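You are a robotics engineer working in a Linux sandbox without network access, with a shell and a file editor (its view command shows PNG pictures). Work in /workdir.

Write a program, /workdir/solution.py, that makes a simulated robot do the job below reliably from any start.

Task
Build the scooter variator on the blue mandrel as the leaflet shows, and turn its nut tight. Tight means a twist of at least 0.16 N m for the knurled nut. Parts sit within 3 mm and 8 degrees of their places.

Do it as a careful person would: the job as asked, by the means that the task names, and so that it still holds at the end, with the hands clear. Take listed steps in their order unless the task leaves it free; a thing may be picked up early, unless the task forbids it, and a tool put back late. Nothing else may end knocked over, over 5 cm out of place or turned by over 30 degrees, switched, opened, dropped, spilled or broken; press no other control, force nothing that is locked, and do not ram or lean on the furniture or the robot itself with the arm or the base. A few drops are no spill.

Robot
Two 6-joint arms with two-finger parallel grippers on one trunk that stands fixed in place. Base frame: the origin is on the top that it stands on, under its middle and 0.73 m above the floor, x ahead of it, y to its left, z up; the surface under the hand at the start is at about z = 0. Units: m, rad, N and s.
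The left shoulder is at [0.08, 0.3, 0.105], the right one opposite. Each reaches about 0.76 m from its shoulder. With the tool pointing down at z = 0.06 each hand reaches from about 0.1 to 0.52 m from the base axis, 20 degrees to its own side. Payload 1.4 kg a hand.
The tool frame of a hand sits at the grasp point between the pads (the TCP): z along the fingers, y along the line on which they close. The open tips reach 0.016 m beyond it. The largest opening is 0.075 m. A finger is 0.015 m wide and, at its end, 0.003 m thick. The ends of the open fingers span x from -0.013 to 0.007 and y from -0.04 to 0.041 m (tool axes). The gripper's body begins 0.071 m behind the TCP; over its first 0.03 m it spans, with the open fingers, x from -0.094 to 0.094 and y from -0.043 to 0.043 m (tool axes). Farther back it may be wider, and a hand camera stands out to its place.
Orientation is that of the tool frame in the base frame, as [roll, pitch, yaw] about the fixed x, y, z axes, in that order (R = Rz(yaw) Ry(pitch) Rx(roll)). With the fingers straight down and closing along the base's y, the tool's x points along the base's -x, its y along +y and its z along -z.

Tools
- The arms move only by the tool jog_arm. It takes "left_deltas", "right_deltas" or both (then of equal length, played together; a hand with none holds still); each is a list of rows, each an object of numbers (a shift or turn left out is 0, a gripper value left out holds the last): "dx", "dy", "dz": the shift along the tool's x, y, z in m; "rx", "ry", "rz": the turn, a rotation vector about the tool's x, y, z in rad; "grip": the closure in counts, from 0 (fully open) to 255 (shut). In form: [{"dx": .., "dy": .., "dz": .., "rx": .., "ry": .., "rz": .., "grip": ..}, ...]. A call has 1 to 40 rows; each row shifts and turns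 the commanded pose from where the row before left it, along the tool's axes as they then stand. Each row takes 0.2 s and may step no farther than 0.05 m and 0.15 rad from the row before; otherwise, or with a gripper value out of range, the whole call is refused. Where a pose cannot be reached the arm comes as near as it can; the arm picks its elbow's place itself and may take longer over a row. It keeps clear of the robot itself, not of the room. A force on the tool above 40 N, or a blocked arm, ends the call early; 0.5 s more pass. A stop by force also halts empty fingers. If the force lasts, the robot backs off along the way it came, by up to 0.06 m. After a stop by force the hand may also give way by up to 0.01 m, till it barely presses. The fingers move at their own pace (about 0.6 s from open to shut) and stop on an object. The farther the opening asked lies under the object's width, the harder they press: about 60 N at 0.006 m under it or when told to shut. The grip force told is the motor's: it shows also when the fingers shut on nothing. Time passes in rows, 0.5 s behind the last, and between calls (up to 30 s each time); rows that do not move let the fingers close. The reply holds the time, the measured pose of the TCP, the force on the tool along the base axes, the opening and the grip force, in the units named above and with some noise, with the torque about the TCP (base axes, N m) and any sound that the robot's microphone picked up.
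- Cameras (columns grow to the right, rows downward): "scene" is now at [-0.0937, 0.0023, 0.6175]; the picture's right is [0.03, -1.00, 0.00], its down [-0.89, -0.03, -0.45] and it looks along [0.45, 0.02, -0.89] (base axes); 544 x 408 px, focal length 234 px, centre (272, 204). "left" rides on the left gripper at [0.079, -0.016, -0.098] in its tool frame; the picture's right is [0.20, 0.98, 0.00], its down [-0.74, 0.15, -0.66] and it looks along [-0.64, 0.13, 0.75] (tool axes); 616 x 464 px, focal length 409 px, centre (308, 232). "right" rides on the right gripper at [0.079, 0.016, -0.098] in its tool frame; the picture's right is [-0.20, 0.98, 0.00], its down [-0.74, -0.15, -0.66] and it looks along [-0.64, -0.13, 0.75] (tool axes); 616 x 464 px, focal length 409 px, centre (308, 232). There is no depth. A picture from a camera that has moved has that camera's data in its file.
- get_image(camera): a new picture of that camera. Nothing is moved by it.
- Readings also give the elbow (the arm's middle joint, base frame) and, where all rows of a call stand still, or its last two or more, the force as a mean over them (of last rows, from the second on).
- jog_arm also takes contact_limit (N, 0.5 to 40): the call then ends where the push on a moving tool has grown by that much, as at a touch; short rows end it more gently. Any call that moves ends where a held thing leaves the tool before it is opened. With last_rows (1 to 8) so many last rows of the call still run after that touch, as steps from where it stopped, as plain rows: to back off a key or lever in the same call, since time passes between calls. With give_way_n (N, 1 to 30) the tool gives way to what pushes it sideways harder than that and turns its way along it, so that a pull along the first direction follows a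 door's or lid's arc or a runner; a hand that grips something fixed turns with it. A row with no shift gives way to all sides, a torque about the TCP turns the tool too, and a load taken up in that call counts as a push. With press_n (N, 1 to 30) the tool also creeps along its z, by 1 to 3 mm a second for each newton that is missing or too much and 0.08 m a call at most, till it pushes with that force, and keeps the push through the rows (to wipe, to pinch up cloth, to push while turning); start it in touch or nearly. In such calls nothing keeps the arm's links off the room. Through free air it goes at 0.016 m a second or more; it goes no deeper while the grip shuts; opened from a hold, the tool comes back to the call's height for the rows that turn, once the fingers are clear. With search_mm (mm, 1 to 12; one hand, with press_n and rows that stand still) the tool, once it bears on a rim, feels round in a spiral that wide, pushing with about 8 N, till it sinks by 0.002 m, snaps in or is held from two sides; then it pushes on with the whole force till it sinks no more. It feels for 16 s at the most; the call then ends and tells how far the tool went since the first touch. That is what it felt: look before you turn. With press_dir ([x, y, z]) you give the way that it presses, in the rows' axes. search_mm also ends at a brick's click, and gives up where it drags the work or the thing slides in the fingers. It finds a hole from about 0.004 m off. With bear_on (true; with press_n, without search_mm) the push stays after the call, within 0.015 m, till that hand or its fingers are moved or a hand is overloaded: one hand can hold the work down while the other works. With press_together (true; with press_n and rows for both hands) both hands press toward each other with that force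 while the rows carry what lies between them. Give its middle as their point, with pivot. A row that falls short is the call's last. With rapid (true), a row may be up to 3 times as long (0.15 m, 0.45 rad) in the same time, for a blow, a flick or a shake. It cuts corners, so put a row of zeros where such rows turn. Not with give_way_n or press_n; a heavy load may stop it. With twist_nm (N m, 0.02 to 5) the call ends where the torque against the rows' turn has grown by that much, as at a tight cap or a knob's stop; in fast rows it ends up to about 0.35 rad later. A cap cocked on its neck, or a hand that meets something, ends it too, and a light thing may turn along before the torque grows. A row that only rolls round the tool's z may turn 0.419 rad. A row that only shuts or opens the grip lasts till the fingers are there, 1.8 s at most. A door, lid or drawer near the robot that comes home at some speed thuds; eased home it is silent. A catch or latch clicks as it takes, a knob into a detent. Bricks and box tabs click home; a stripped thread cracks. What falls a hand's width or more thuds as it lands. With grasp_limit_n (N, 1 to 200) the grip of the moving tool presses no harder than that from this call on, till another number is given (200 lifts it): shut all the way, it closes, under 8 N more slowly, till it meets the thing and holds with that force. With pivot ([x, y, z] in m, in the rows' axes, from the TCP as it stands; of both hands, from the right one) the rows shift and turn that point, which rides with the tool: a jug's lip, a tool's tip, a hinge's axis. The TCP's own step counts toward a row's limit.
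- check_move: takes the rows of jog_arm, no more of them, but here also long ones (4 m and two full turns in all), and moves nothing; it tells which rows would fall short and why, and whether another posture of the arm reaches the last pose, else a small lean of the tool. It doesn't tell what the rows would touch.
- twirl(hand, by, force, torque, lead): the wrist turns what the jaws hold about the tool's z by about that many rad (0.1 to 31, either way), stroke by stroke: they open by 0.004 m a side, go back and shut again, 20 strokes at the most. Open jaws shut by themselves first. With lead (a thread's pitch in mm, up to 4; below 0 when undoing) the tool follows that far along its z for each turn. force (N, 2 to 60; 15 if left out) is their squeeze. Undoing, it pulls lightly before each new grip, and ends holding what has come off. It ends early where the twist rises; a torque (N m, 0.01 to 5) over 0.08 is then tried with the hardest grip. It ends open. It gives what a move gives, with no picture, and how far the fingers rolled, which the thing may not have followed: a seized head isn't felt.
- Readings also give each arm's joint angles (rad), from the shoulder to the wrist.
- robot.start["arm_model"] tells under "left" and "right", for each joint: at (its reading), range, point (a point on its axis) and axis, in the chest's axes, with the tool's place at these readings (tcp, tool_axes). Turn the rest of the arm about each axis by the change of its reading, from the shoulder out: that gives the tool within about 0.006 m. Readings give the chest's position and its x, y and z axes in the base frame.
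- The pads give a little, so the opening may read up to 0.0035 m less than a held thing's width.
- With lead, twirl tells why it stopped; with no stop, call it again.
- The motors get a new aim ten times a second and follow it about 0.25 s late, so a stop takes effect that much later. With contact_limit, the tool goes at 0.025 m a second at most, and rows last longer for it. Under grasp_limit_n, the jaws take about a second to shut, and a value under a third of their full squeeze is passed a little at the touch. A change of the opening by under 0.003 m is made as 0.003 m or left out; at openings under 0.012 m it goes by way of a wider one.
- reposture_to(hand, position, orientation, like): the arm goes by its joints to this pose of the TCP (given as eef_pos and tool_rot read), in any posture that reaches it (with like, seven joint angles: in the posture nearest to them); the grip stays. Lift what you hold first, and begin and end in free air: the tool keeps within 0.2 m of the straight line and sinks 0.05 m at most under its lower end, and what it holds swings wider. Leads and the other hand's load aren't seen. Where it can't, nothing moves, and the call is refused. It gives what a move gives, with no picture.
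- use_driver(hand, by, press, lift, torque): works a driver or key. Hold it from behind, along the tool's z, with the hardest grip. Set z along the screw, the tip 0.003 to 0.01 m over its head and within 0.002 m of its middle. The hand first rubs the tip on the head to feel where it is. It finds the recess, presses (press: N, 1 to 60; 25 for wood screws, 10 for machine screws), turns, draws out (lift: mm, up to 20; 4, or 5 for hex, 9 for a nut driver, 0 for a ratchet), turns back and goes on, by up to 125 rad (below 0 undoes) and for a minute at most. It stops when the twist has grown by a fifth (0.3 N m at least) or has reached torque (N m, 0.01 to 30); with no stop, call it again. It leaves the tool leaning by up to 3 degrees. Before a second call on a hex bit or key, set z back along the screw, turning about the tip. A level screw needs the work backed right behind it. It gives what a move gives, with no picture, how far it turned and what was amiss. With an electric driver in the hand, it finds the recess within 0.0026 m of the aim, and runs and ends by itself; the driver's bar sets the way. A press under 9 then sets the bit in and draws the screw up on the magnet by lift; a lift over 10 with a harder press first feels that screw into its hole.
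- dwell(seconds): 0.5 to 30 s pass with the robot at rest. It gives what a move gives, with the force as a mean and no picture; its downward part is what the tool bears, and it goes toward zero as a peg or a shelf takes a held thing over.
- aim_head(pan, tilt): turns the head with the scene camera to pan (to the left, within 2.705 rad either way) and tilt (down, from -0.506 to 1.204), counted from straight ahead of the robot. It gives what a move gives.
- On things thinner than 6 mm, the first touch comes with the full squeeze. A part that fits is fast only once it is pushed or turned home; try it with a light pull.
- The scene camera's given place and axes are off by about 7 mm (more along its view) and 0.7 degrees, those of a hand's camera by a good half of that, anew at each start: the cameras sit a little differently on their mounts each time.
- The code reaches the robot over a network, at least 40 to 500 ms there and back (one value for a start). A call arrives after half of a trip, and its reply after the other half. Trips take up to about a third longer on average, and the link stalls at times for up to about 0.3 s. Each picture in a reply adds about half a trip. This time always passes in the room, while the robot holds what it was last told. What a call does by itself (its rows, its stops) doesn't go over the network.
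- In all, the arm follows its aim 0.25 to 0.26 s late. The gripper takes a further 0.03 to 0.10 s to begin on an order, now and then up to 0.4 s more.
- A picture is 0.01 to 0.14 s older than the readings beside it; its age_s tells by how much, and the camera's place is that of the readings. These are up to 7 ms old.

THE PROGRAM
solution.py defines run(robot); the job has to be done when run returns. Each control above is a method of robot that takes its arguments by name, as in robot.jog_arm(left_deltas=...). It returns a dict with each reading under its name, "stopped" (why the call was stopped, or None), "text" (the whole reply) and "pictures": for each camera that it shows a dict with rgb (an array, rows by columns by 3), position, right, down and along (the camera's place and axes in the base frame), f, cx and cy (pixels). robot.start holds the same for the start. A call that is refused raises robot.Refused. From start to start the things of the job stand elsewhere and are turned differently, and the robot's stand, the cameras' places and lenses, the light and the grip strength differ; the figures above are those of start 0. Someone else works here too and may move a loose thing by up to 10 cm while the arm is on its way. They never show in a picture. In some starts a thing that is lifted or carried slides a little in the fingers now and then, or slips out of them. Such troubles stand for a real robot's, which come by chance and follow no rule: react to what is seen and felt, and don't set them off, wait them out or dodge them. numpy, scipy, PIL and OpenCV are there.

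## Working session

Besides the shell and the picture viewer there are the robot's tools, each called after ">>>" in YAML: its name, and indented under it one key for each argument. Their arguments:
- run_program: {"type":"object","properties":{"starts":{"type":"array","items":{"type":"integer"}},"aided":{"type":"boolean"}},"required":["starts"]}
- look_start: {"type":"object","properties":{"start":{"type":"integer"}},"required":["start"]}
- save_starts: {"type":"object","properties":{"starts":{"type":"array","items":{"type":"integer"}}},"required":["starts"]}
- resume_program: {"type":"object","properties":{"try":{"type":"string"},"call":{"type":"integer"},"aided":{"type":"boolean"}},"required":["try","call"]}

Start 0 reads:
clock: 0.0
left_eef_pos: [0.4004, 0.2924, 0.1139]
left_tool_rot: [-3.122, 0.003, -3.133]
left_contact_force: [-0.2, 0.1, -0.3]
left_ft_torque: [-0.01, 0.0, -0.01]
left_finger_gap: 0.075
left_grasp_force: 0.0
left_joint angles: [0.01, 0.435, 0.0, 1.337, 1.365, 1.552, 0.019]
left_elbow: [0.191, 0.2988, 0.3441]
right_eef_pos: [0.398, -0.2932, 0.1255]
right_tool_rot: [3.122, -0.033, 3.133]
right_contact_force: [2.5, 0.7, 0.8]
right_ft_torque: [0.05, 0.05, 0.01]
right_finger_gap: 0.075
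right_grasp_force: 0.0
right_joint angles: [0.009, 0.466, 0.0, 1.251, 1.456, 1.552, 0.017]
right_elbow: [0.199, -0.299, 0.341]
chest position: [-0.0001, -0.0, 0.1049]
chest axes: [[1.0, 0.0, 0.0], [0.0, 1.0, 0.0], [0.0, 0.0, 1.0]]
head pan, tilt: [0.035, 1.107]
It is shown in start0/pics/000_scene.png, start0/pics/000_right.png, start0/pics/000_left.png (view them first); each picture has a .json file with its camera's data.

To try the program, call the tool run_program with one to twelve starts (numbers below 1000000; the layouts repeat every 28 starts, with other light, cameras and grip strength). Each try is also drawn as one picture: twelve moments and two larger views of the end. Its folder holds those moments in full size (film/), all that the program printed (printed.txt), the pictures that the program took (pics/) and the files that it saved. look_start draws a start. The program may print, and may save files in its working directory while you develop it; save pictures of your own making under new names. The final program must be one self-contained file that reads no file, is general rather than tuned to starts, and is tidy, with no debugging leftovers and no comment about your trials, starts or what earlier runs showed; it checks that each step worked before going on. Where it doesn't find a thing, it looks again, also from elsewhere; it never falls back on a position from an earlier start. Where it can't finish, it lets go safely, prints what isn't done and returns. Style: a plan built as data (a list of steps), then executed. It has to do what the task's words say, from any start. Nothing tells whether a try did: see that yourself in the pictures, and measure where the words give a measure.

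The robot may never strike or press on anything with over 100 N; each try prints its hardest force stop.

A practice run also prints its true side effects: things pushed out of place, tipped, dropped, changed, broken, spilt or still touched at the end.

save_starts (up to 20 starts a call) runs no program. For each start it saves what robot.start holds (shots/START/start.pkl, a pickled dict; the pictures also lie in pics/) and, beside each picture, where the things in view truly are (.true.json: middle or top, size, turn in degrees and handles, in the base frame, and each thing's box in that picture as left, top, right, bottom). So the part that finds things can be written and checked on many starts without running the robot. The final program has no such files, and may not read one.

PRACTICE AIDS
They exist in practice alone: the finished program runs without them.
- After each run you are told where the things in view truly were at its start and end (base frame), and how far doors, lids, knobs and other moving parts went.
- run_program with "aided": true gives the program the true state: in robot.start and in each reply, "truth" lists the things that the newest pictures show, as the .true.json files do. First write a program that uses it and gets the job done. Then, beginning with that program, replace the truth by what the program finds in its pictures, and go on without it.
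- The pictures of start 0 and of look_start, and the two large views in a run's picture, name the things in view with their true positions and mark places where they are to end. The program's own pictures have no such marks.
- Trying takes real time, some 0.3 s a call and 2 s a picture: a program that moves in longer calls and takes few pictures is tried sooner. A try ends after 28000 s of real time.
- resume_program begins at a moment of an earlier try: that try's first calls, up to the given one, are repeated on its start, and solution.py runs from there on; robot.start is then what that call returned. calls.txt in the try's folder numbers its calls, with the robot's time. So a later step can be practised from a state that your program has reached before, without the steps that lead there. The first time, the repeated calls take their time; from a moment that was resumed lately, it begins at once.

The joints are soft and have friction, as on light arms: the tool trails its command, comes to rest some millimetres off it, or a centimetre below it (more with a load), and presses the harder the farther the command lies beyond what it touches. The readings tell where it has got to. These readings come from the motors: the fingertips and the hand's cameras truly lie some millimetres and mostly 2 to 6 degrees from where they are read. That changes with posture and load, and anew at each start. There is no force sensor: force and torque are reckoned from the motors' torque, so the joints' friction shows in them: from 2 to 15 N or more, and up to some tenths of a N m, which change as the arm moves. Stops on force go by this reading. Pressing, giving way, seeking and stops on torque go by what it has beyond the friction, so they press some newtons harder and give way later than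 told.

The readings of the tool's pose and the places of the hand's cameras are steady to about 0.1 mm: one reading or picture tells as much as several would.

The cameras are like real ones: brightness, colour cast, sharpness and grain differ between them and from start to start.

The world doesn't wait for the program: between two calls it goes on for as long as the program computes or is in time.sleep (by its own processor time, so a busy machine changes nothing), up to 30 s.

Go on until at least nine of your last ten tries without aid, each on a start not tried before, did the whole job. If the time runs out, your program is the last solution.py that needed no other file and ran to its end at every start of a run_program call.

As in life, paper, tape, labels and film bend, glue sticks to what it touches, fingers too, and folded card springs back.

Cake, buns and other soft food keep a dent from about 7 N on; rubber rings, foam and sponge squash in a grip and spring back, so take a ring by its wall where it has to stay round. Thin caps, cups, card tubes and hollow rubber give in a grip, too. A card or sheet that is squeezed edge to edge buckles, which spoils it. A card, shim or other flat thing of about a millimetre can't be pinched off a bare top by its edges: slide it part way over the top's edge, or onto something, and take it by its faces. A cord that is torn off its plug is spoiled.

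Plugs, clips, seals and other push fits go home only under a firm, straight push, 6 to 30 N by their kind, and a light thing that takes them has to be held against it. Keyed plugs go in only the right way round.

```bash
cd /workdir; ls -laR . | head -50; cat start0/pics/*.json; nproc; free -g; python3 -V; pip list 2>/dev/null
```

```text
.:
total 16
drwxr-xr-x  4 agent agent 4096 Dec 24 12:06 .
drwxr-xr-x 22 root  root  4096 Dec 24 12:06 ..
drwxr-xr-x  2 agent agent 4096 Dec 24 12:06 pics
drwxr-xr-x  3 agent agent 4096 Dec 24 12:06 start0

./pics:
total 8
drwxr-xr-x 2 agent agent 4096 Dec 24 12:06 .
drwxr-xr-x 4 agent agent 4096 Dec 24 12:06 ..

./start0:
total 12
drwxr-xr-x 3 agent agent 4096 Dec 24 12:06 .
drwxr-xr-x 4 agent agent 4096 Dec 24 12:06 ..
drwxr-xr-x 2 agent agent 4096 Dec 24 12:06 pics

./start0/pics:
total 1136
drwxr-xr-x 2 agent agent   4096 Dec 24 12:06 .
drwxr-xr-x 3 agent agent   4096 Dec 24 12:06 ..
-rw-r--r-- 1 agent agent    196 Jan  1  1970 000_left.json
-rw-r--r-- 1 agent agent 370844 Jan  1  1970 000_left.png
-rw-r--r-- 1 agent agent    197 Jan  1  1970 000_right.json
-rw-r--r-- 1 agent agent 403627 Jan  1  1970 000_right.png
-rw-r--r-- 1 agent agent    199 Jan  1  1970 000_scene.json
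-rw-r--r-- 1 agent agent 363180 Jan  1  1970 000_scene.png
{"position": [0.322, 0.2758, 0.2122], "right": [-0.212, 0.977, -0.0208], "down": [0.7356, 0.1736, 0.6548], "along": [0.6434, 0.1236, -0.7556], "f": 409.3, "cx": 308.0, "cy": 232.0, "age_s": 0.094}{"position": [0.323, -0.2777, 0.2259], "right": [0.2113, 0.9774, 0.0088], "down": [0.7592, -0.1698, 0.6283], "along": [0.6155, -0.126, -0.778], "f": 409.3, "cx": 308.0, "cy": 232.0, "age_s": 0.091}{"position": [-0.0937, 0.0023, 0.6175], "right": [0.0345, -0.9994, 0.0], "down": [-0.8933, -0.0309, -0.4484], "along": [0.4481, 0.0155, -0.8938], "f": 233.8, "cx": 272.0, "cy": 204.0, "age_s": 0.104}2
               total        used        free      shared  buff/cache   available
Mem:               3           0           3           0           0           3
Swap:              0           0           0
Python 3.13.15
```

View /workdir/start0/pics/000_scene.png

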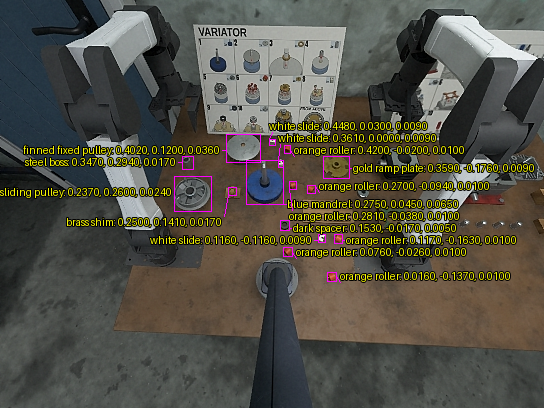

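View /workdir/start0/pics/000_right.png

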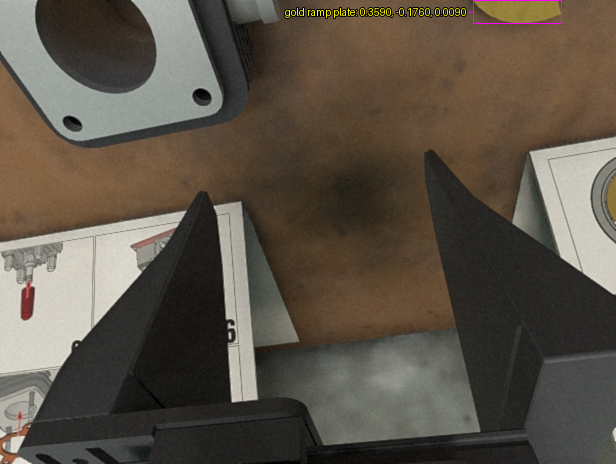

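View /workdir/start0/pics/000_left.png

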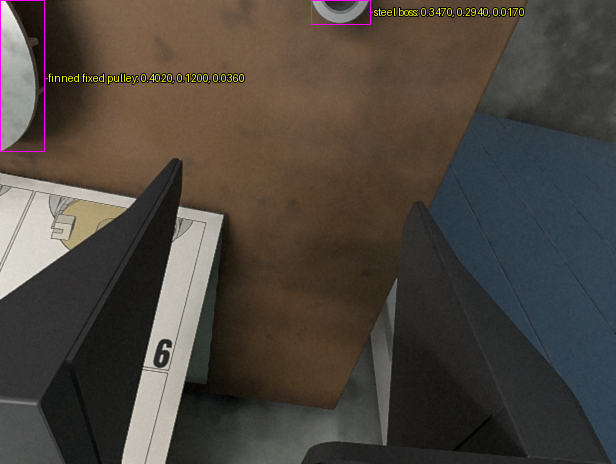

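>>> save_starts:
  starts: [0,1,2,3,4,5,6,7,8,9,10,11,12,13,14,15,16,17,18,19]

```text
shots/0: start.pkl, pics/000_scene.true.json, pics/000_right.true.json, pics/000_left.true.json
shots/1: start.pkl, pics/000_scene.true.json, pics/000_right.true.json, pics/000_left.true.json
shots/2: start.pkl, pics/000_scene.true.json, pics/000_right.true.json, pics/000_left.true.json
shots/3: start.pkl, pics/000_scene.true.json, pics/000_right.true.json, pics/000_left.true.json
shots/4: start.pkl, pics/000_scene.true.json, pics/000_right.true.json, pics/000_left.true.json
shots/5: start.pkl, pics/000_scene.true.json, pics/000_right.true.json, pics/000_left.true.json
shots/6: start.pkl, pics/000_scene.true.json, pics/000_right.true.json, pics/000_left.true.json
shots/7: start.pkl, pics/000_scene.true.json, pics/000_right.true.json, pics/000_left.true.json
shots/8: start.pkl, pics/000_scene.true.json, pics/000_right.true.json, pics/000_left.true.json
shots/9: start.pkl, pics/000_scene.true.json, pics/000_right.true.json, pics/000_left.true.json
shots/10: start.pkl, pics/000_scene.true.json, pics/000_right.true.json, pics/000_left.true.json
shots/11: start.pkl, pics/000_scene.true.json, pics/000_right.true.json, pics/000_left.true.json
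shots/12: start.pkl, pics/000_scene.true.json, pics/000_right.true.json, pics/000_left.true.json
shots/13: start.pkl, pics/000_scene.true.json, pics/000_right.true.json, pics/000_left.true.json
shots/14: start.pkl, pics/000_scene.true.json, pics/000_right.true.json, pics/000_left.true.json
shots/15: start.pkl, pics/000_scene.true.json, pics/000_right.true.json, pics/000_left.true.json
shots/16: start.pkl, pics/000_scene.true.json, pics/000_right.true.json, pics/000_left.true.json
shots/17: start.pkl, pics/000_scene.true.json, pics/000_right.true.json, pics/000_left.true.json
shots/18: start.pkl, pics/000_scene.true.json, pics/000_right.true.json, pics/000_left.true.json
shots/19: start.pkl, pics/000_scene.true.json, pics/000_right.true.json, pics/000_left.true.json
```

>>> save_starts:
  starts: [20,21,22,23,24,25,26,27]

```text
shots/20: start.pkl, pics/000_scene.true.json, pics/000_right.true.json, pics/000_left.true.json
shots/21: start.pkl, pics/000_scene.true.json, pics/000_right.true.json, pics/000_left.true.json
shots/22: start.pkl, pics/000_scene.true.json, pics/000_right.true.json, pics/000_left.true.json
shots/23: start.pkl, pics/000_scene.true.json, pics/000_right.true.json, pics/000_left.true.json
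shots/24: start.pkl, pics/000_scene.true.json, pics/000_right.true.json, pics/000_left.true.json
shots/25: start.pkl, pics/000_scene.true.json, pics/000_right.true.json, pics/000_left.true.json
shots/26: start.pkl, pics/000_scene.true.json, pics/000_right.true.json, pics/000_left.true.json
shots/27: start.pkl, pics/000_scene.true.json, pics/000_right.true.json, pics/000_left.true.json
```

```bash
cd /workdir; ls -R shots/0; cat shots/0/pics/000_scene.true.json; echo; python3 -c "
import pickle
d=pickle.load(open('shots/0/start.pkl','rb'))
for k,v in d.items():
    if k=='pictures':
        for c,p in v.items(): print(c,{a:(b.shape if a=='rgb' else b) for a,b in p.items()})
    else: print(k,v)
"; python3 -c "
import numpy, scipy, cv2, PIL
print(numpy.__version__, scipy.__version__, cv2.__version__, PIL.__version__)"; python3 -c "import matplotlib" ; python3 -c "import sklearn"; python3 -c "import torch"; which gcc g++ cc
```

```text
shots/0:
pics
start.pkl

shots/0/pics:
000_left.json
000_left.png
000_left.true.json
000_right.json
000_right.png
000_right.true.json
000_scene.json
000_scene.png
000_scene.true.json
{"time_s": 0.0, "things": [{"name": "blue mandrel", "centre": [0.275, 0.045, 0.065], "size": [0.11, 0.11, 0.13], "yaw": -90.0, "tilt": 0, "foot_top_z": [0.0, 0.13], "box": [246, 160, 283, 204]}, {"name": "finned fixed pulley", "centre": [0.402, 0.12, 0.036], "size": [0.108, 0.108, 0.021], "yaw": -93.0, "tilt": 0, "foot_top_z": [0.025, 0.046], "box": [226, 134, 260, 162]}, {"name": "brass shim", "centre": [0.25, 0.141, 0.017], "size": [0.024, 0.024, 0.004], "yaw": -88.0, "tilt": 0, "foot_top_z": [0.015, 0.019], "box": [228, 187, 236, 195]}, {"name": "steel boss", "centre": [0.347, 0.294, 0.017], "size": [0.024, 0.024, 0.034], "yaw": -45.0, "tilt": 0, "foot_top_z":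 [0.0, 0.034], "box": [182, 156, 193, 169]}, {"name": "sliding pulley", "centre": [0.237, 0.26, 0.024], "size": [0.108, 0.108, 0.047], "yaw": -3.0, "tilt": 0, "foot_top_z": [0.0, 0.047], "box": [174, 176, 211, 211]}, {"name": "orange roller", "centre": [0.42, -0.02, 0.01], "size": [0.02, 0.015, 0.02], "yaw": 79.0, "tilt": 0, "foot_top_z": [0.0, 0.02], "box": [284, 145, 290, 153]}, {"name": "orange roller", "centre": [0.016, -0.137, 0.01], "size": [0.02, 0.015, 0.02], "yaw": 27.0, "tilt": 0, "foot_top_z": [0.0, 0.02], "box": [327, 272, 336, 281]}, {"name": "orange roller", "centre": [0.27, -0.094, 0.01], "size": [0.02, 0.015, 0.02], "yaw": 146.0, "tilt": 0, "foot_top_z": [0.0, 0.02], "box": [307, 185, 315, 193]}, {"name": "orange roller", "centre": [0.076, -0.026, 0.01], "size": [0.02, 0.015, 0.02], "yaw": 45.0, "tilt": 0, "foot_top_z": [0.0, 0.02], "box": [283, 247, 292, 256]}, {"name": "orange roller", "centre": [0.117, -0.163, 0.01], "size": [0.02, 0.015, 0.02], "yaw": 153.0, "tilt": 0, "foot_top_z": [0.0, 0.02], "box": [334, 234, 342, 243]}, {"name": "orange roller", "centre": [0.281, -0.038, 0.01], "size": [0.02, 0.015, 0.02], "yaw": 26.0, "tilt": 0, "foot_top_z": [0.0, 0.02], "box": [289, 181, 296, 189]}, {"name": "gold ramp plate", "centre": [0.359, -0.176, 0.009], "size": [0.083, 0.082, 0.018], "yaw": 114.0, "tilt": 0, "foot_top_z": [0.0, 0.018], "box": [323, 156, 349, 178]}, {"name": "white slide", "centre": [0.361, 0.0, 0.009], "size": [0.012, 0.019, 0.017], "yaw": 108.0, "tilt": 0, "foot_top_z": [0.0, 0.017], "box": [278, 160, 283, 167]}, {"name": "white slide", "centre": [0.116, -0.116, 0.009], "size": [0.012, 0.019, 0.017], "yaw": -112.0, "tilt": 0, "foot_top_z": [0.0, 0.017], "box": [318, 234, 325, 242]}, {"name": "white slide", "centre": [0.448, 0.03, 0.009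], "size": [0.012, 0.019, 0.017], "yaw": -6.0, "tilt": 0, "foot_top_z": [0.0, 0.017], "box": [269, 139, 275, 145]}, {"name": "dark spacer", "centre": [0.153, -0.017, 0.005], "size": [0.026, 0.026, 0.01], "yaw": 89.0, "tilt": 0, "foot_top_z": [0.0, 0.01], "box": [280, 220, 289, 230]}]}
stopped None
text clock: 0.0
left_eef_pos: [0.4004, 0.2924, 0.1139]
left_tool_rot: [-3.122, 0.003, -3.133]
left_contact_force: [-0.2, 0.1, -0.3]
left_ft_torque: [-0.01, 0.0, -0.01]
left_finger_gap: 0.075
left_grasp_force: 0.0
left_joint angles: [0.01, 0.435, 0.0, 1.337, 1.365, 1.552, 0.019]
left_elbow: [0.191, 0.2988, 0.3441]
right_eef_pos: [0.398, -0.2932, 0.1255]
right_tool_rot: [3.122, -0.033, 3.133]
right_contact_force: [2.5, 0.7, 0.8]
right_ft_torque: [0.05, 0.05, 0.01]
right_finger_gap: 0.075
right_grasp_force: 0.0
right_joint angles: [0.009, 0.466, 0.0, 1.251, 1.456, 1.552, 0.017]
right_elbow: [0.199, -0.299, 0.341]
chest position: [-0.0001, -0.0, 0.1049]
chest axes: [[1.0, 0.0, 0.0], [0.0, 1.0, 0.0], [0.0, 0.0, 1.0]]
head pan, tilt: [0.035, 1.107]
clock 0.0
left_eef_pos [0.4004, 0.2924, 0.1139]
left_tool_rot [-3.122, 0.003, -3.133]
left_contact_force [-0.2, 0.1, -0.3]
left_ft_torque [-0.01, 0.0, -0.01]
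left_finger_gap 0.075
left_grasp_force 0.0
left_joint angles [0.01, 0.435, 0.0, 1.337, 1.365, 1.552, 0.019]
left_elbow [0.191, 0.2988, 0.3441]
right_eef_pos [0.398, -0.2932, 0.1255]
right_tool_rot [3.122, -0.033, 3.133]
right_contact_force [2.5, 0.7, 0.8]
right_ft_torque [0.05, 0.05, 0.01]
right_finger_gap 0.075
right_grasp_force 0.0
right_joint angles [0.009, 0.466, 0.0, 1.251, 1.456, 1.552, 0.017]
right_elbow [0.199, -0.299, 0.341]
chest position [-0.0001, -0.0, 0.1049]
chest axes [[1.0, 0.0, 0.0], [0.0, 1.0, 0.0], [0.0, 0.0, 1.0]]
head pan, tilt [0.035, 1.107]
scene {'position': array([-0.0937,  0.0023,  0.6175]), 'right': array([ 0.0345, -0.9994,  0.    ]), 'down': array([-0.8933, -0.0309, -0.4484]), 'along': array([ 0.4481,  0.0155, -0.8938]), 'f': 233.8, 'cx': 272.0, 'cy': 204.0, 'age_s': 0.104, 'rgb': (408, 544, 3)}
right {'position': array([ 0.323 , -0.2777,  0.2259]), 'right': array([0.2113, 0.9774, 0.0088]), 'down': array([ 0.7592, -0.1698,  0.6283]), 'along': array([ 0.6155, -0.126 , -0.778 ]), 'f': 409.3, 'cx': 308.0, 'cy': 232.0, 'age_s': 0.091, 'rgb': (464, 616, 3)}
left {'position': array([0.322 , 0.2758, 0.2122]), 'right': array([-0.212 ,  0.977 , -0.0208]), 'down': array([0.7356, 0.1736, 0.6548]), 'along': array([ 0.6434,  0.1236, -0.7556]), 'f': 409.3, 'cx': 308.0, 'cy': 232.0, 'age_s': 0.094, 'rgb': (464, 616, 3)}
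arm_model {'left': {'at': [0.0103, 0.43494, 0.0, 1.33745, 1.36537, 1.5523, 0.01955], 'range': [[-2.58309, 3.01942], [-1.53589, 2.05949], [0.0, 0.0], [0.03491, 3.05433], [-1.53589, 1.53589], [0.03491, 3.10669], [-2.05949, 2.05949]], 'point': [[0.06, 0.3, -0.0409], [0.08, 0.2998, 0.0], [0.08, 0.2998, 0.0], [0.1912, 0.2986, 0.2395], [0.4433, 0.296, 0.2492], [0.483, 0.2956, 0.1753], [0.4437, 0.2954, 0.1399]], 'axis': [[0.0, 0.0, -1.0], [0.0103, 0.9999, 0.0], [0.0, 0.0, 0.0], [0.0103, 0.9999, 0.0], [0.0103, 0.9999, 0.0], [0.9999, -0.0103, 0.0039], [-0.0037, 0.0185, 0.9998]], 'slides': [False, False, False, False, False, False, False], 'tcp': [0.4002, 0.2926, 0.0088], 'tool_axes': [[-1.0, -0.0093, -0.0036], [-0.0092, 0.9998, -0.0185], [0.0037, -0.0185, -0.9998]]}, 'right': {'at': [0.00838, 0.4667, 0.0, 1.25175, 1.45578, 1.5516, 0.01676], 'range': [[-2.58309, 3.01942], [-1.53589, 2.05949], [0.0, 0.0], [0.03491, 3.05433], [-1.53589, 1.53589], [0.03491, 3.10669], [-2.05949, 2.05949]], 'point': [[0.06, -0.3, -0.0409], [0.08, -0.2998, 0.0], [0.08, -0.2998, 0.0], [0.1988, -0.2988, 0.2358], [0.4499, -0.2967, 0.2591], [0.487, -0.2964, 0.1838], [0.4463, -0.2961, 0.1499]], 'axis': [[0.0, 0.0, 1.0], [-0.0084, 1.0, 0.0], [0.0, 0.0, 0.0], [-0.0084, 1.0, 0.0], [-0.0084, 1.0, 0.0], [-0.9994, -0.0084, 0.0327], [-0.0328, 0.0189, -0.9993]], 'slides': [False, False, False, False, False, False, False], 'tcp': [0.3981, -0.2932, 0.0204], 'tool_axes': [[-0.9994, 0.0083, 0.033], [0.0089, 0.9998, 0.0186], [-0.0328, 0.0189, -0.9993]]}}
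2.3.5 1.16.1 4.12.0 12.3.0Traceback (most recent call last):
  File "<string>", line 1, in <module>
    import matplotlib
ModuleNotFoundError: No module named 'matplotlib'
Traceback (most recent call last):
  File "<string>", line 1, in <module>
    import sklearn
ModuleNotFoundError: No module named 'sklearn'
Traceback (most recent call last):
  File "<string>", line 1, in <module>
    import torch
ModuleNotFoundError: No module named 'torch'
which: no gcc in (/usr/local/sbin:/usr/local/bin:/usr/sbin:/usr/bin:/sbin:/bin)
which: no g++ in (/usr/local/sbin:/usr/local/bin:/usr/sbin:/usr/bin:/sbin:/bin)
which: no cc in (/usr/local/sbin:/usr/local/bin:/usr/sbin:/usr/bin:/sbin:/bin)
```

```bash
cd /workdir; mkdir -p v; python3 -c "
import cv2,numpy as np
im=cv2.imread('shots/0/pics/000_scene.png')
cv2.imwrite('v/a.png',cv2.resize(im[10:300,140:420],None,fx=4,fy=4,interpolation=cv2.INTER_CUBIC))
ims=[cv2.imread(f'shots/{i}/pics/000_scene.png') for i in range(1,7)]
cv2.imwrite('v/b.png',np.vstack([np.hstack(ims[:3]),np.hstack(ims[3:])]))
"
```

```text
(no output)
```

View /workdir/v/a.png

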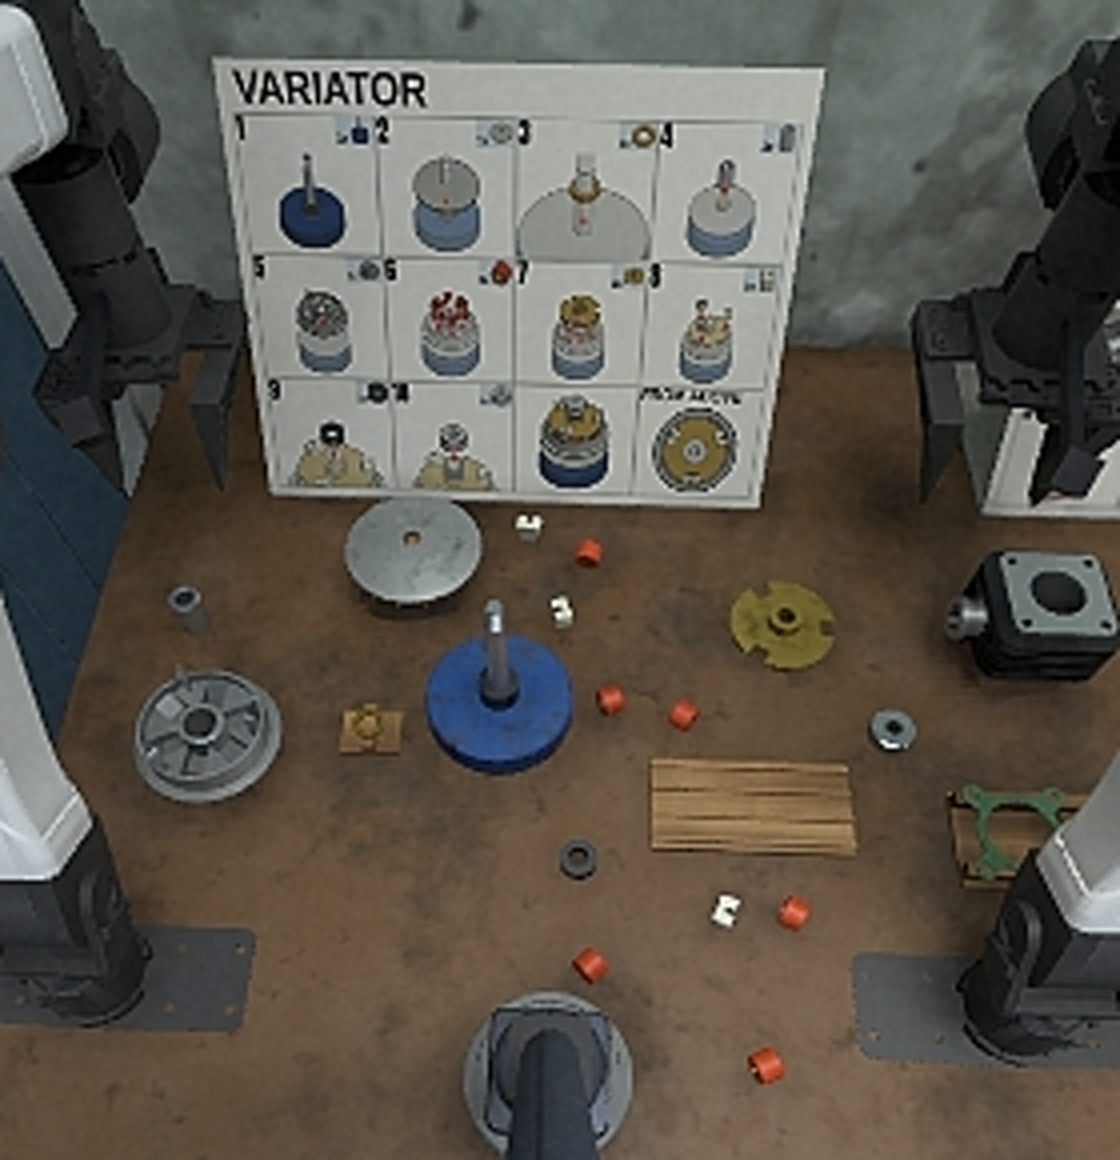

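View /workdir/v/b.png

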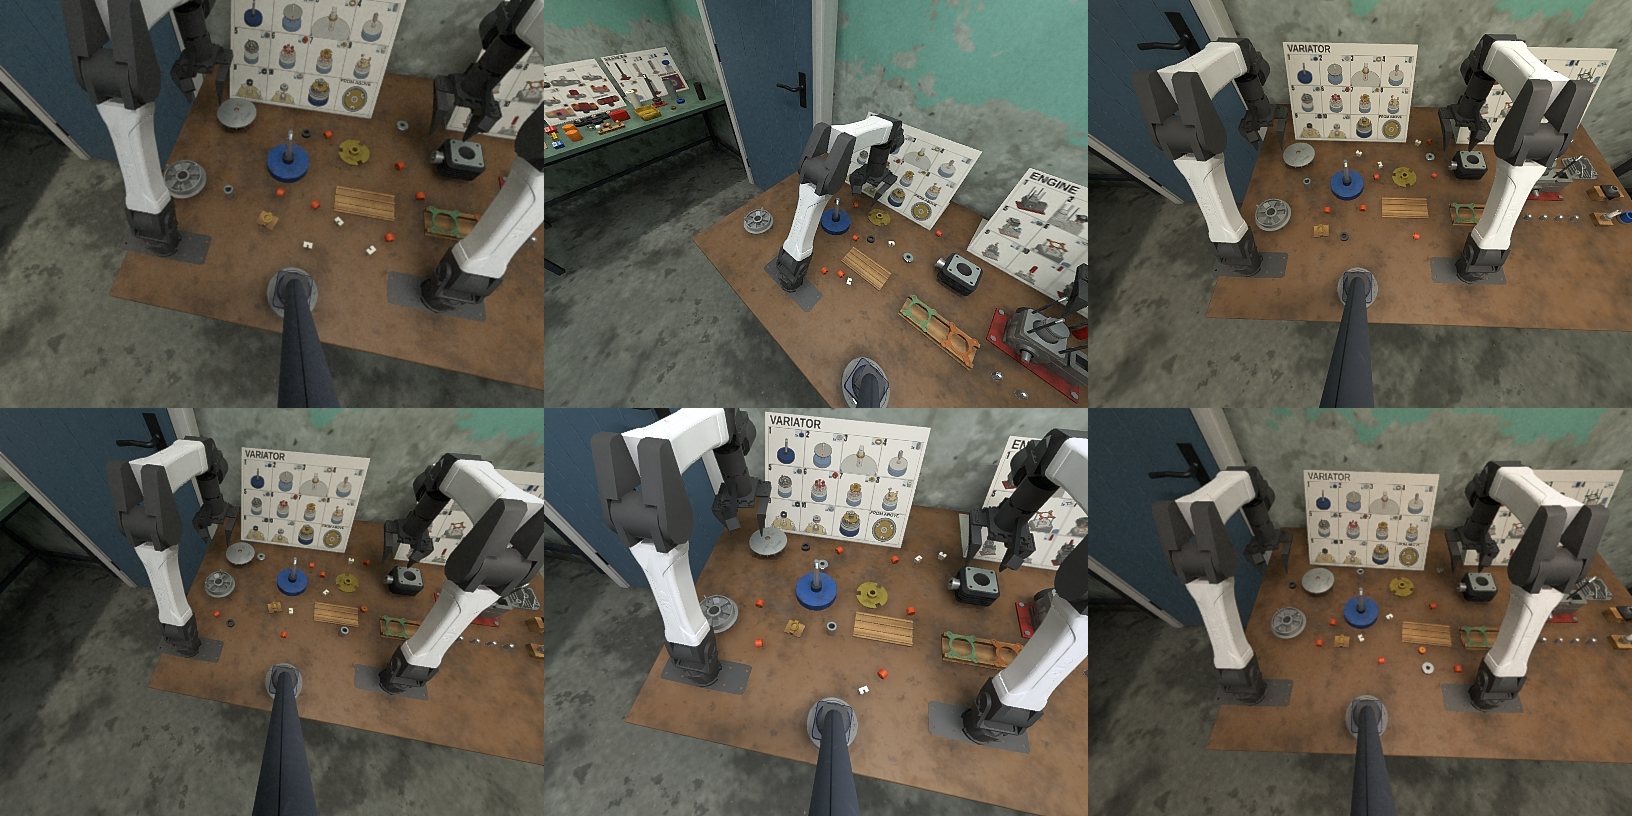

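```bash
cd /workdir; python3 -c "
import cv2,numpy as np
ims=[cv2.imread(f'shots/{i}/pics/000_scene.png') for i in range(28)]
for i,im in enumerate(ims): cv2.putText(im,str(i),(10,400),0,1,(0,255,255),2)
cv2.imwrite('v/b.png',np.vstack([np.hstack(ims[7+3*k:10+3*k]) for k in range(3)]))
cv2.imwrite('v/c.png',np.vstack([np.hstack(ims[16+3*k:19+3*k]) for k in range(4)]))
"
python3 - <<'E'
import json,pickle,numpy as np
for i in range(28):
    th={}
    d=pickle.load(open(f'shots/{i}/start.pkl','rb'))
    t=json.load(open(f'shots/{i}/pics/000_scene.true.json'))['things']
    print(i,d['left_eef_pos'],d['right_eef_pos'],d['head pan, tilt'],d['pictures']['scene']['position'],d['pictures']['scene']['f'],d['pictures']['left']['f'],d['pictures']['left']['rgb'].shape,d['pictures']['scene']['rgb'].shape)
    print('    ',' '.join(f"{x['name'].split()[-1] if 'pulley' not in x['name'] else x['name'][:5]}({x['centre'][0]:.2f},{x['centre'][1]:.2f})" for x in t))
E
```

```text
0 [0.4004, 0.2924, 0.1139] [0.398, -0.2932, 0.1255] [0.035, 1.107] [-0.0937  0.0023  0.6175] 233.8 409.3 (464, 616, 3) (408, 544, 3)
     mandrel(0.28,0.04) finne(0.40,0.12) shim(0.25,0.14) boss(0.35,0.29) slidi(0.24,0.26) roller(0.42,-0.02) roller(0.02,-0.14) roller(0.27,-0.09) roller(0.08,-0.03) roller(0.12,-0.16) roller(0.28,-0.04) plate(0.36,-0.18) slide(0.36,0.00) slide(0.12,-0.12) slide(0.45,0.03) spacer(0.15,-0.02)
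1 [0.4004, 0.2924, 0.1151] [0.4008, -0.2912, 0.1225] [0.194, 1.11] [-0.0952  0.0128  0.6172] 278.8 409.3 (464, 616, 3) (408, 544, 3)
     mandrel(0.33,0.06) finne(0.45,0.23) shim(0.16,0.08) boss(0.21,0.19) slidi(0.22,0.31) roller(0.29,-0.27) roller(0.23,0.07) roller(0.17,-0.20) roller(0.37,-0.22) roller(0.44,-0.03) roller(0.22,-0.02) plate(0.40,-0.10) slide(0.11,-0.02) slide(0.18,-0.08) slide(0.13,-0.16) spacer(0.44,0.03)
2 [0.3988, 0.2929, 0.1177] [0.3994, -0.2938, 0.1237] [0.742, 0.82] [-0.0972  0.0576  0.6392] 217.3 409.3 (464, 616, 3) (408, 544, 3)
     mandrel(0.33,0.34) finne(0.42,0.50) slidi(0.13,0.55) roller(0.32,0.25) roller(0.18,0.20) roller(0.41,0.41) roller(0.15,0.25) roller(0.44,0.34) roller(0.53,0.04) plate(0.46,0.24) slide(0.17,0.17) slide(0.38,0.14) spacer(0.35,0.21) nut(0.37,0.08) head(0.42,-0.47) nut(0.23,-0.26)
3 [0.3983, 0.2914, 0.1076] [0.3997, -0.2926, 0.122] [0.035, 1.065] [-0.0906  0.0024  0.6203] 219.8 409.3 (464, 616, 3) (408, 544, 3)
     mandrel(0.33,0.05) finne(0.43,0.22) shim(0.16,0.11) boss(0.32,0.17) slidi(0.21,0.27) roller(0.24,-0.01) roller(0.53,-0.25) roller(0.15,-0.17) roller(0.38,-0.25) roller(0.23,0.10) roller(0.36,-0.05) plate(0.37,-0.15) spacer(0.15,0.04) nut(0.46,-0.24) cylinder(0.40,-0.35) pulle(0.43,0.22)
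4 [0.3985, 0.2925, 0.1148] [0.3999, -0.2922, 0.1218] [0.178, 1.093] [-0.0937  0.0119  0.6184] 203.6 409.3 (464, 616, 3) (408, 544, 3)
     mandrel(0.35,0.02) finne(0.43,0.23) boss(0.18,-0.16) slidi(0.29,0.27) roller(0.28,-0.23) roller(0.18,0.25) roller(0.40,-0.09) roller(0.49,-0.25) roller(0.14,0.02) plate(0.39,-0.18) slide(0.49,-0.19) spacer(0.16,0.20) nut(0.45,0.15) cylinder(0.40,-0.35) pulle(0.43,0.23) gasket(0.23,-0.32)
5 [0.396, 0.2923, 0.1239] [0.4002, -0.2924, 0.1237] [0.19, 1.038] [-0.09    0.0135  0.6221] 274.6 409.3 (464, 616, 3) (408, 544, 3)
     mandrel(0.33,0.10) finne(0.45,0.26) shim(0.21,0.13) boss(0.22,0.04) slidi(0.20,0.33) roller(0.26,0.23) roller(0.13,-0.10) roller(0.15,0.20) roller(0.48,0.06) roller(0.31,-0.15) roller(0.47,-0.11) plate(0.34,-0.05) slide(0.09,-0.06) slide(0.49,-0.17) slide(0.52,-0.24) spacer(0.48,0.16)
6 [0.3984, 0.2921, 0.107] [0.3996, -0.2919, 0.1228] [0.026, 0.997] [-0.0857  0.0019  0.6252] 228.7 409.3 (464, 616, 3) (408, 544, 3)
     mandrel(0.31,0.02) finne(0.42,0.17) shim(0.21,0.08) boss(0.47,0.03) slidi(0.27,0.24) roller(0.27,0.11) roller(0.13,-0.25) roller(0.20,0.14) roller(0.34,-0.21) roller(0.19,-0.16) roller(0.15,-0.04) plate(0.42,-0.12) slide(0.22,0.02) slide(0.50,-0.26) slide(0.29,-0.07) spacer(0.42,0.26)
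7 [0.3999, 0.2931, 0.1148] [0.4011, -0.2937, 0.1229] [0.195, 1.066] [-0.092   0.0134  0.6202] 246.3 409.3 (464, 616, 3) (408, 544, 3)
     mandrel(0.34,0.05) finne(0.44,0.22) shim(0.26,0.15) boss(0.45,-0.12) slidi(0.28,0.31) roller(0.43,0.10) roller(0.06,-0.06) roller(0.13,0.03) roller(0.48,-0.26) roller(0.13,-0.15) roller(0.41,-0.22) plate(0.36,-0.09) slide(0.18,0.00) slide(0.20,-0.24) slide(0.45,-0.16) spacer(0.12,0.18)
8 [0.4006, 0.293, 0.1153] [0.4005, -0.2924, 0.1223] [0.168, 1.079] [-0.0925  0.0115  0.6193] 280.3 409.3 (464, 616, 3) (408, 544, 3)
     mandrel(0.28,0.09) finne(0.38,0.24) shim(0.10,0.09) boss(0.17,0.11) slidi(0.22,0.31) roller(0.38,-0.15) roller(0.36,-0.05) roller(0.41,-0.07) roller(0.38,0.06) roller(0.26,-0.07) roller(0.18,-0.16) plate(0.10,-0.13) slide(0.12,0.01) slide(0.42,0.05) slide(0.38,0.10) spacer(0.11,0.15)
9 [0.4002, 0.2925, 0.1149] [0.3995, -0.2926, 0.1224] [0.18, 0.92] [-0.0818  0.0142  0.6311] 208.6 409.3 (464, 616, 3) (408, 544, 3)
     mandrel(0.35,0.14) finne(0.37,0.32) boss(0.40,-0.02) slidi(0.21,0.43) roller(0.14,0.30) roller(0.30,0.01) roller(0.24,0.15) roller(0.20,0.12) roller(0.17,-0.04) roller(0.17,0.20) plate(0.43,-0.12) slide(0.16,0.06) slide(0.12,-0.05) spacer(0.12,0.15) nut(0.48,0.14) cylinder(0.40,-0.25)
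10 [0.3989, 0.2927, 0.1154] [0.3985, -0.2922, 0.122] [0.475, 1.035] [-0.0962  0.0327  0.6224] 265.2 409.3 (464, 616, 3) (408, 544, 3)
     mandrel(0.29,0.12) finne(0.37,0.36) shim(0.36,0.24) boss(0.04,0.09) slidi(0.21,0.35) roller(0.11,-0.10) roller(0.44,-0.09) roller(0.19,-0.14) roller(0.49,-0.02) roller(0.16,0.10) roller(0.44,0.01) plate(0.36,-0.01) slide(0.44,-0.04) slide(0.36,-0.10) slide(0.12,-0.14) spacer(0.44,0.18)
11 [0.1834, 0.625, 0.1136] [0.3996, -0.2925, 0.1228] [0.6, 0.939] [-0.0955  0.0441  0.6295] 237.0 409.3 (464, 616, 3) (408, 544, 3)
     mandrel(0.33,0.45) finne(0.41,0.65) shim(0.20,0.43) boss(0.14,0.53) slidi(0.16,0.66) roller(0.31,0.16) roller(0.43,0.21) roller(0.24,0.34) roller(0.46,0.27) plate(0.36,0.30) slide(0.40,0.15) spacer(0.15,0.20) nut(0.44,0.55) head(0.42,-0.36) valve(0.32,-0.39) rest(0.32,-0.39)
12 [0.4005, 0.2919, 0.1165] [0.3988, -0.2921, 0.1233] [0.208, 1.086] [-0.0936  0.0139  0.6188] 227.6 409.3 (464, 616, 3) (408, 544, 3)
     mandrel(0.30,0.13) finne(0.43,0.32) shim(0.17,0.15) slidi(0.24,0.33) roller(0.43,0.01) roller(0.14,0.08) roller(0.07,0.04) roller(0.18,0.01) roller(0.35,-0.09) plate(0.44,0.14) slide(0.32,-0.14) slide(0.46,-0.14) slide(0.52,-0.10) spacer(0.35,0.03) nut(0.39,-0.07) cylinder(0.40,-0.25)
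13 [0.3999, 0.2919, 0.1153] [0.3986, -0.2932, 0.1228] [0.442, 0.99] [-0.0924  0.032   0.6257] 250.7 409.3 (464, 616, 3) (408, 544, 3)
     mandrel(0.34,0.13) finne(0.36,0.32) shim(0.19,0.18) boss(0.10,0.13) slidi(0.20,0.38) roller(0.37,-0.01) roller(0.32,-0.10) roller(0.15,0.01) roller(0.50,-0.10) roller(0.19,0.13) roller(0.21,0.08) plate(0.46,0.11) slide(0.13,-0.09) slide(0.36,-0.06) slide(0.41,-0.08) spacer(0.42,-0.04)
14 [0.3983, 0.2919, 0.1153] [0.4009, -0.2927, 0.1225] [0.342, 1.136] [-0.0996  0.0215  0.6155] 210.1 409.3 (464, 616, 3) (408, 544, 3)
     mandrel(0.30,0.11) finne(0.42,0.33) boss(0.46,0.01) slidi(0.21,0.36) roller(0.37,-0.11) roller(0.16,0.14) roller(0.35,-0.05) roller(0.16,0.10) roller(0.48,-0.18) plate(0.44,0.08) slide(0.11,-0.04) slide(0.40,0.20) spacer(0.14,0.04) nut(0.47,-0.10) cylinder(0.40,-0.25) pulle(0.42,0.33)
15 [0.398, 0.2917, 0.1248] [0.3975, -0.2928, 0.1266] [0.225, 0.918] [-0.0825  0.0177  0.6312] 244.8 409.3 (464, 616, 3) (408, 544, 3)
     mandrel(0.37,0.14) finne(0.42,0.29) shim(0.23,0.25) boss(0.26,0.13) slidi(0.37,0.42) roller(0.26,0.19) roller(0.20,0.19) roller(0.49,-0.06) roller(0.10,0.17) roller(0.34,-0.15) roller(0.26,0.09) plate(0.41,-0.02) slide(0.41,-0.12) slide(0.49,-0.21) slide(0.60,-0.12) spacer(0.49,0.03)
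16 [0.4003, 0.2922, 0.1159] [0.399, -0.2925, 0.1231] [0.08, 1.009] [-0.0868  0.0059  0.6242] 204.3 409.3 (464, 616, 3) (408, 544, 3)
     mandrel(0.33,0.05) finne(0.45,0.23) boss(0.10,-0.14) slidi(0.22,0.28) roller(0.48,-0.28) roller(0.08,0.10) roller(0.10,-0.03) plate(0.35,-0.20) spacer(0.37,0.20) nut(0.40,-0.09) cylinder(0.40,-0.35) pulle(0.45,0.23) gasket(0.23,-0.32) rest(0.23,-0.38) rack(0.25,-0.14) rest(0.20,0.12)
17 [0.4, 0.2929, 0.1155] [0.3993, -0.293, 0.1225] [0.469, 1.028] [-0.0957  0.0326  0.6229] 223.7 409.3 (464, 616, 3) (408, 544, 3)
     mandrel(0.35,0.13) finne(0.43,0.29) shim(0.24,0.22) boss(0.45,0.07) slidi(0.17,0.39) roller(0.21,0.09) roller(0.42,-0.12) roller(0.51,-0.16) roller(0.31,-0.01) roller(0.33,0.32) roller(0.38,-0.14) plate(0.40,-0.01) slide(0.30,-0.21) slide(0.49,0.13) slide(0.44,0.13) spacer(0.17,0.20)
18 [0.3993, 0.2915, 0.1084] [0.401, -0.2928, 0.1217] [0.215, 1.133] [-0.0972  0.0137  0.6157] 213.4 409.3 (464, 616, 3) (408, 544, 3)
     mandrel(0.33,0.12) finne(0.39,0.28) shim(0.23,0.22) boss(0.20,0.10) slidi(0.22,0.40) roller(0.14,0.12) roller(0.49,-0.06) roller(0.17,-0.00) roller(0.31,-0.02) roller(0.42,-0.08) plate(0.41,0.00) slide(0.13,0.05) slide(0.06,-0.07) slide(0.50,0.20) spacer(0.42,0.09) nut(0.37,-0.15)
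19 [0.3968, 0.2929, 0.1175] [0.3997, -0.2928, 0.1229] [0.469, 0.963] [-0.0917  0.0347  0.6277] 202.9 409.3 (464, 616, 3) (408, 544, 3)
     mandrel(0.34,0.15) finne(0.38,0.30) boss(0.10,-0.10) slidi(0.21,0.40) roller(0.10,-0.04) roller(0.10,0.17) roller(0.36,-0.17) roller(0.49,0.16) plate(0.39,-0.01) slide(0.19,-0.05) slide(0.30,-0.19) slide(0.43,-0.11) spacer(0.49,0.10) nut(0.17,0.25) cylinder(0.40,-0.25) pulle(0.38,0.30)
20 [0.399, 0.2922, 0.115] [0.4007, -0.2927, 0.1225] [0.48, 1.07] [-0.0987  0.0319  0.6199] 238.5 409.3 (464, 616, 3) (408, 544, 3)
     mandrel(0.34,0.14) finne(0.41,0.31) shim(0.21,0.17) boss(0.49,0.17) slidi(0.21,0.36) roller(0.14,-0.10) roller(0.47,0.04) roller(0.14,0.10) roller(0.09,-0.07) roller(0.50,-0.04) roller(0.15,0.14) plate(0.38,-0.04) slide(0.29,-0.14) slide(0.46,0.22) slide(0.25,-0.16) spacer(0.46,0.10)
21 [0.399, 0.2923, 0.1202] [0.3984, -0.293, 0.1256] [0.199, 1.11] [-0.0953  0.0131  0.6172] 261.8 409.3 (464, 616, 3) (408, 544, 3)
     mandrel(0.37,0.04) finne(0.44,0.21) shim(0.20,0.10) boss(0.13,0.06) slidi(0.20,0.27) roller(0.09,-0.05) roller(0.46,0.07) roller(0.43,-0.18) roller(0.30,-0.29) roller(0.25,0.09) roller(0.34,-0.22) plate(0.43,-0.08) slide(0.34,-0.16) slide(0.38,0.14) slide(0.23,0.03) spacer(0.48,-0.19)
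22 [0.4005, 0.2932, 0.1154] [0.4, -0.2921, 0.1224] [0.232, 0.929] [-0.0833  0.0181  0.6304] 232.2 409.3 (464, 616, 3) (408, 544, 3)
     mandrel(0.35,0.02) finne(0.44,0.20) shim(0.19,0.10) boss(0.39,0.32) slidi(0.19,0.24) roller(0.13,0.02) roller(0.24,0.00) roller(0.11,-0.16) roller(0.18,-0.21) roller(0.56,-0.29) roller(0.28,0.14) plate(0.42,-0.10) slide(0.40,-0.19) slide(0.46,-0.20) slide(0.17,-0.17) spacer(0.51,-0.17)
23 [0.3987, 0.2916, 0.1066] [0.3989, -0.2929, 0.1255] [-0.094, 0.995] [-0.0858 -0.007   0.6253] 210.9 409.3 (464, 616, 3) (408, 544, 3)
     mandrel(0.33,0.04) finne(0.42,0.20) boss(0.45,0.31) slidi(0.21,0.24) roller(0.30,-0.31) roller(0.23,-0.01) roller(0.11,0.10) roller(0.18,-0.07) plate(0.36,-0.11) slide(0.16,-0.21) slide(0.18,-0.11) slide(0.46,-0.14) spacer(0.47,0.08) nut(0.34,0.15) cylinder(0.40,-0.35) pulle(0.42,0.20)
24 [0.3995, 0.2926, 0.115] [0.4007, -0.2941, 0.1222] [0.367, 1.018] [-0.092   0.0261  0.6236] 212.7 409.3 (464, 616, 3) (408, 544, 3)
     mandrel(0.33,0.15) finne(0.44,0.31) shim(0.23,0.17) boss(0.46,0.10) slidi(0.19,0.41) roller(0.14,0.14) roller(0.34,-0.15) roller(0.12,0.05) roller(0.24,0.31) roller(0.13,-0.13) roller(0.19,0.11) plate(0.37,-0.08) slide(0.51,-0.12) slide(0.50,0.15) slide(0.09,-0.05) spacer(0.48,0.04)
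25 [0.3991, 0.292, 0.1121] [0.3995, -0.2934, 0.1224] [0.127, 1.011] [-0.0873  0.0094  0.6241] 281.4 409.3 (464, 616, 3) (408, 544, 3)
     mandrel(0.34,0.05) finne(0.46,0.20) shim(0.23,0.15) boss(0.18,-0.00) slidi(0.23,0.27) roller(0.49,-0.01) roller(0.20,-0.24) roller(0.35,-0.15) roller(0.43,0.00) roller(0.47,-0.24) roller(0.12,0.18) plate(0.46,-0.14) slide(0.48,0.06) slide(0.33,0.20) slide(0.22,0.09) spacer(0.37,0.19)
26 [0.4003, 0.2919, 0.1115] [0.3984, -0.2918, 0.1222] [-0.12, 0.904] [-0.0802 -0.0096  0.6323] 203.6 409.3 (464, 616, 3) (408, 544, 3)
     mandrel(0.33,0.04) finne(0.45,0.21) boss(0.23,0.03) slidi(0.27,0.27) roller(0.31,-0.29) roller(0.09,-0.15) plate(0.41,-0.14) slide(0.42,-0.27) slide(0.40,-0.22) spacer(0.33,-0.09) nut(0.48,-0.26) cylinder(0.40,-0.35) pulle(0.45,0.21) gasket(0.23,-0.32) rest(0.28,0.15) rest(0.23,-0.38)
27 [0.3995, 0.2922, 0.1152] [0.3997, -0.2927, 0.1219] [0.122, 1.028] [-0.0885  0.0088  0.6228] 209.1 409.3 (464, 616, 3) (408, 544, 3)
     mandrel(0.38,-0.00) finne(0.42,0.23) shim(0.17,0.12) boss(0.13,0.02) slidi(0.26,0.26) roller(0.22,-0.11) roller(0.17,-0.09) roller(0.33,-0.31) roller(0.13,-0.25) plate(0.40,-0.18) slide(0.18,-0.01) slide(0.06,-0.14) slide(0.47,-0.13) spacer(0.26,0.01) nut(0.31,-0.25) cylinder(0.40,-0.35)
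```

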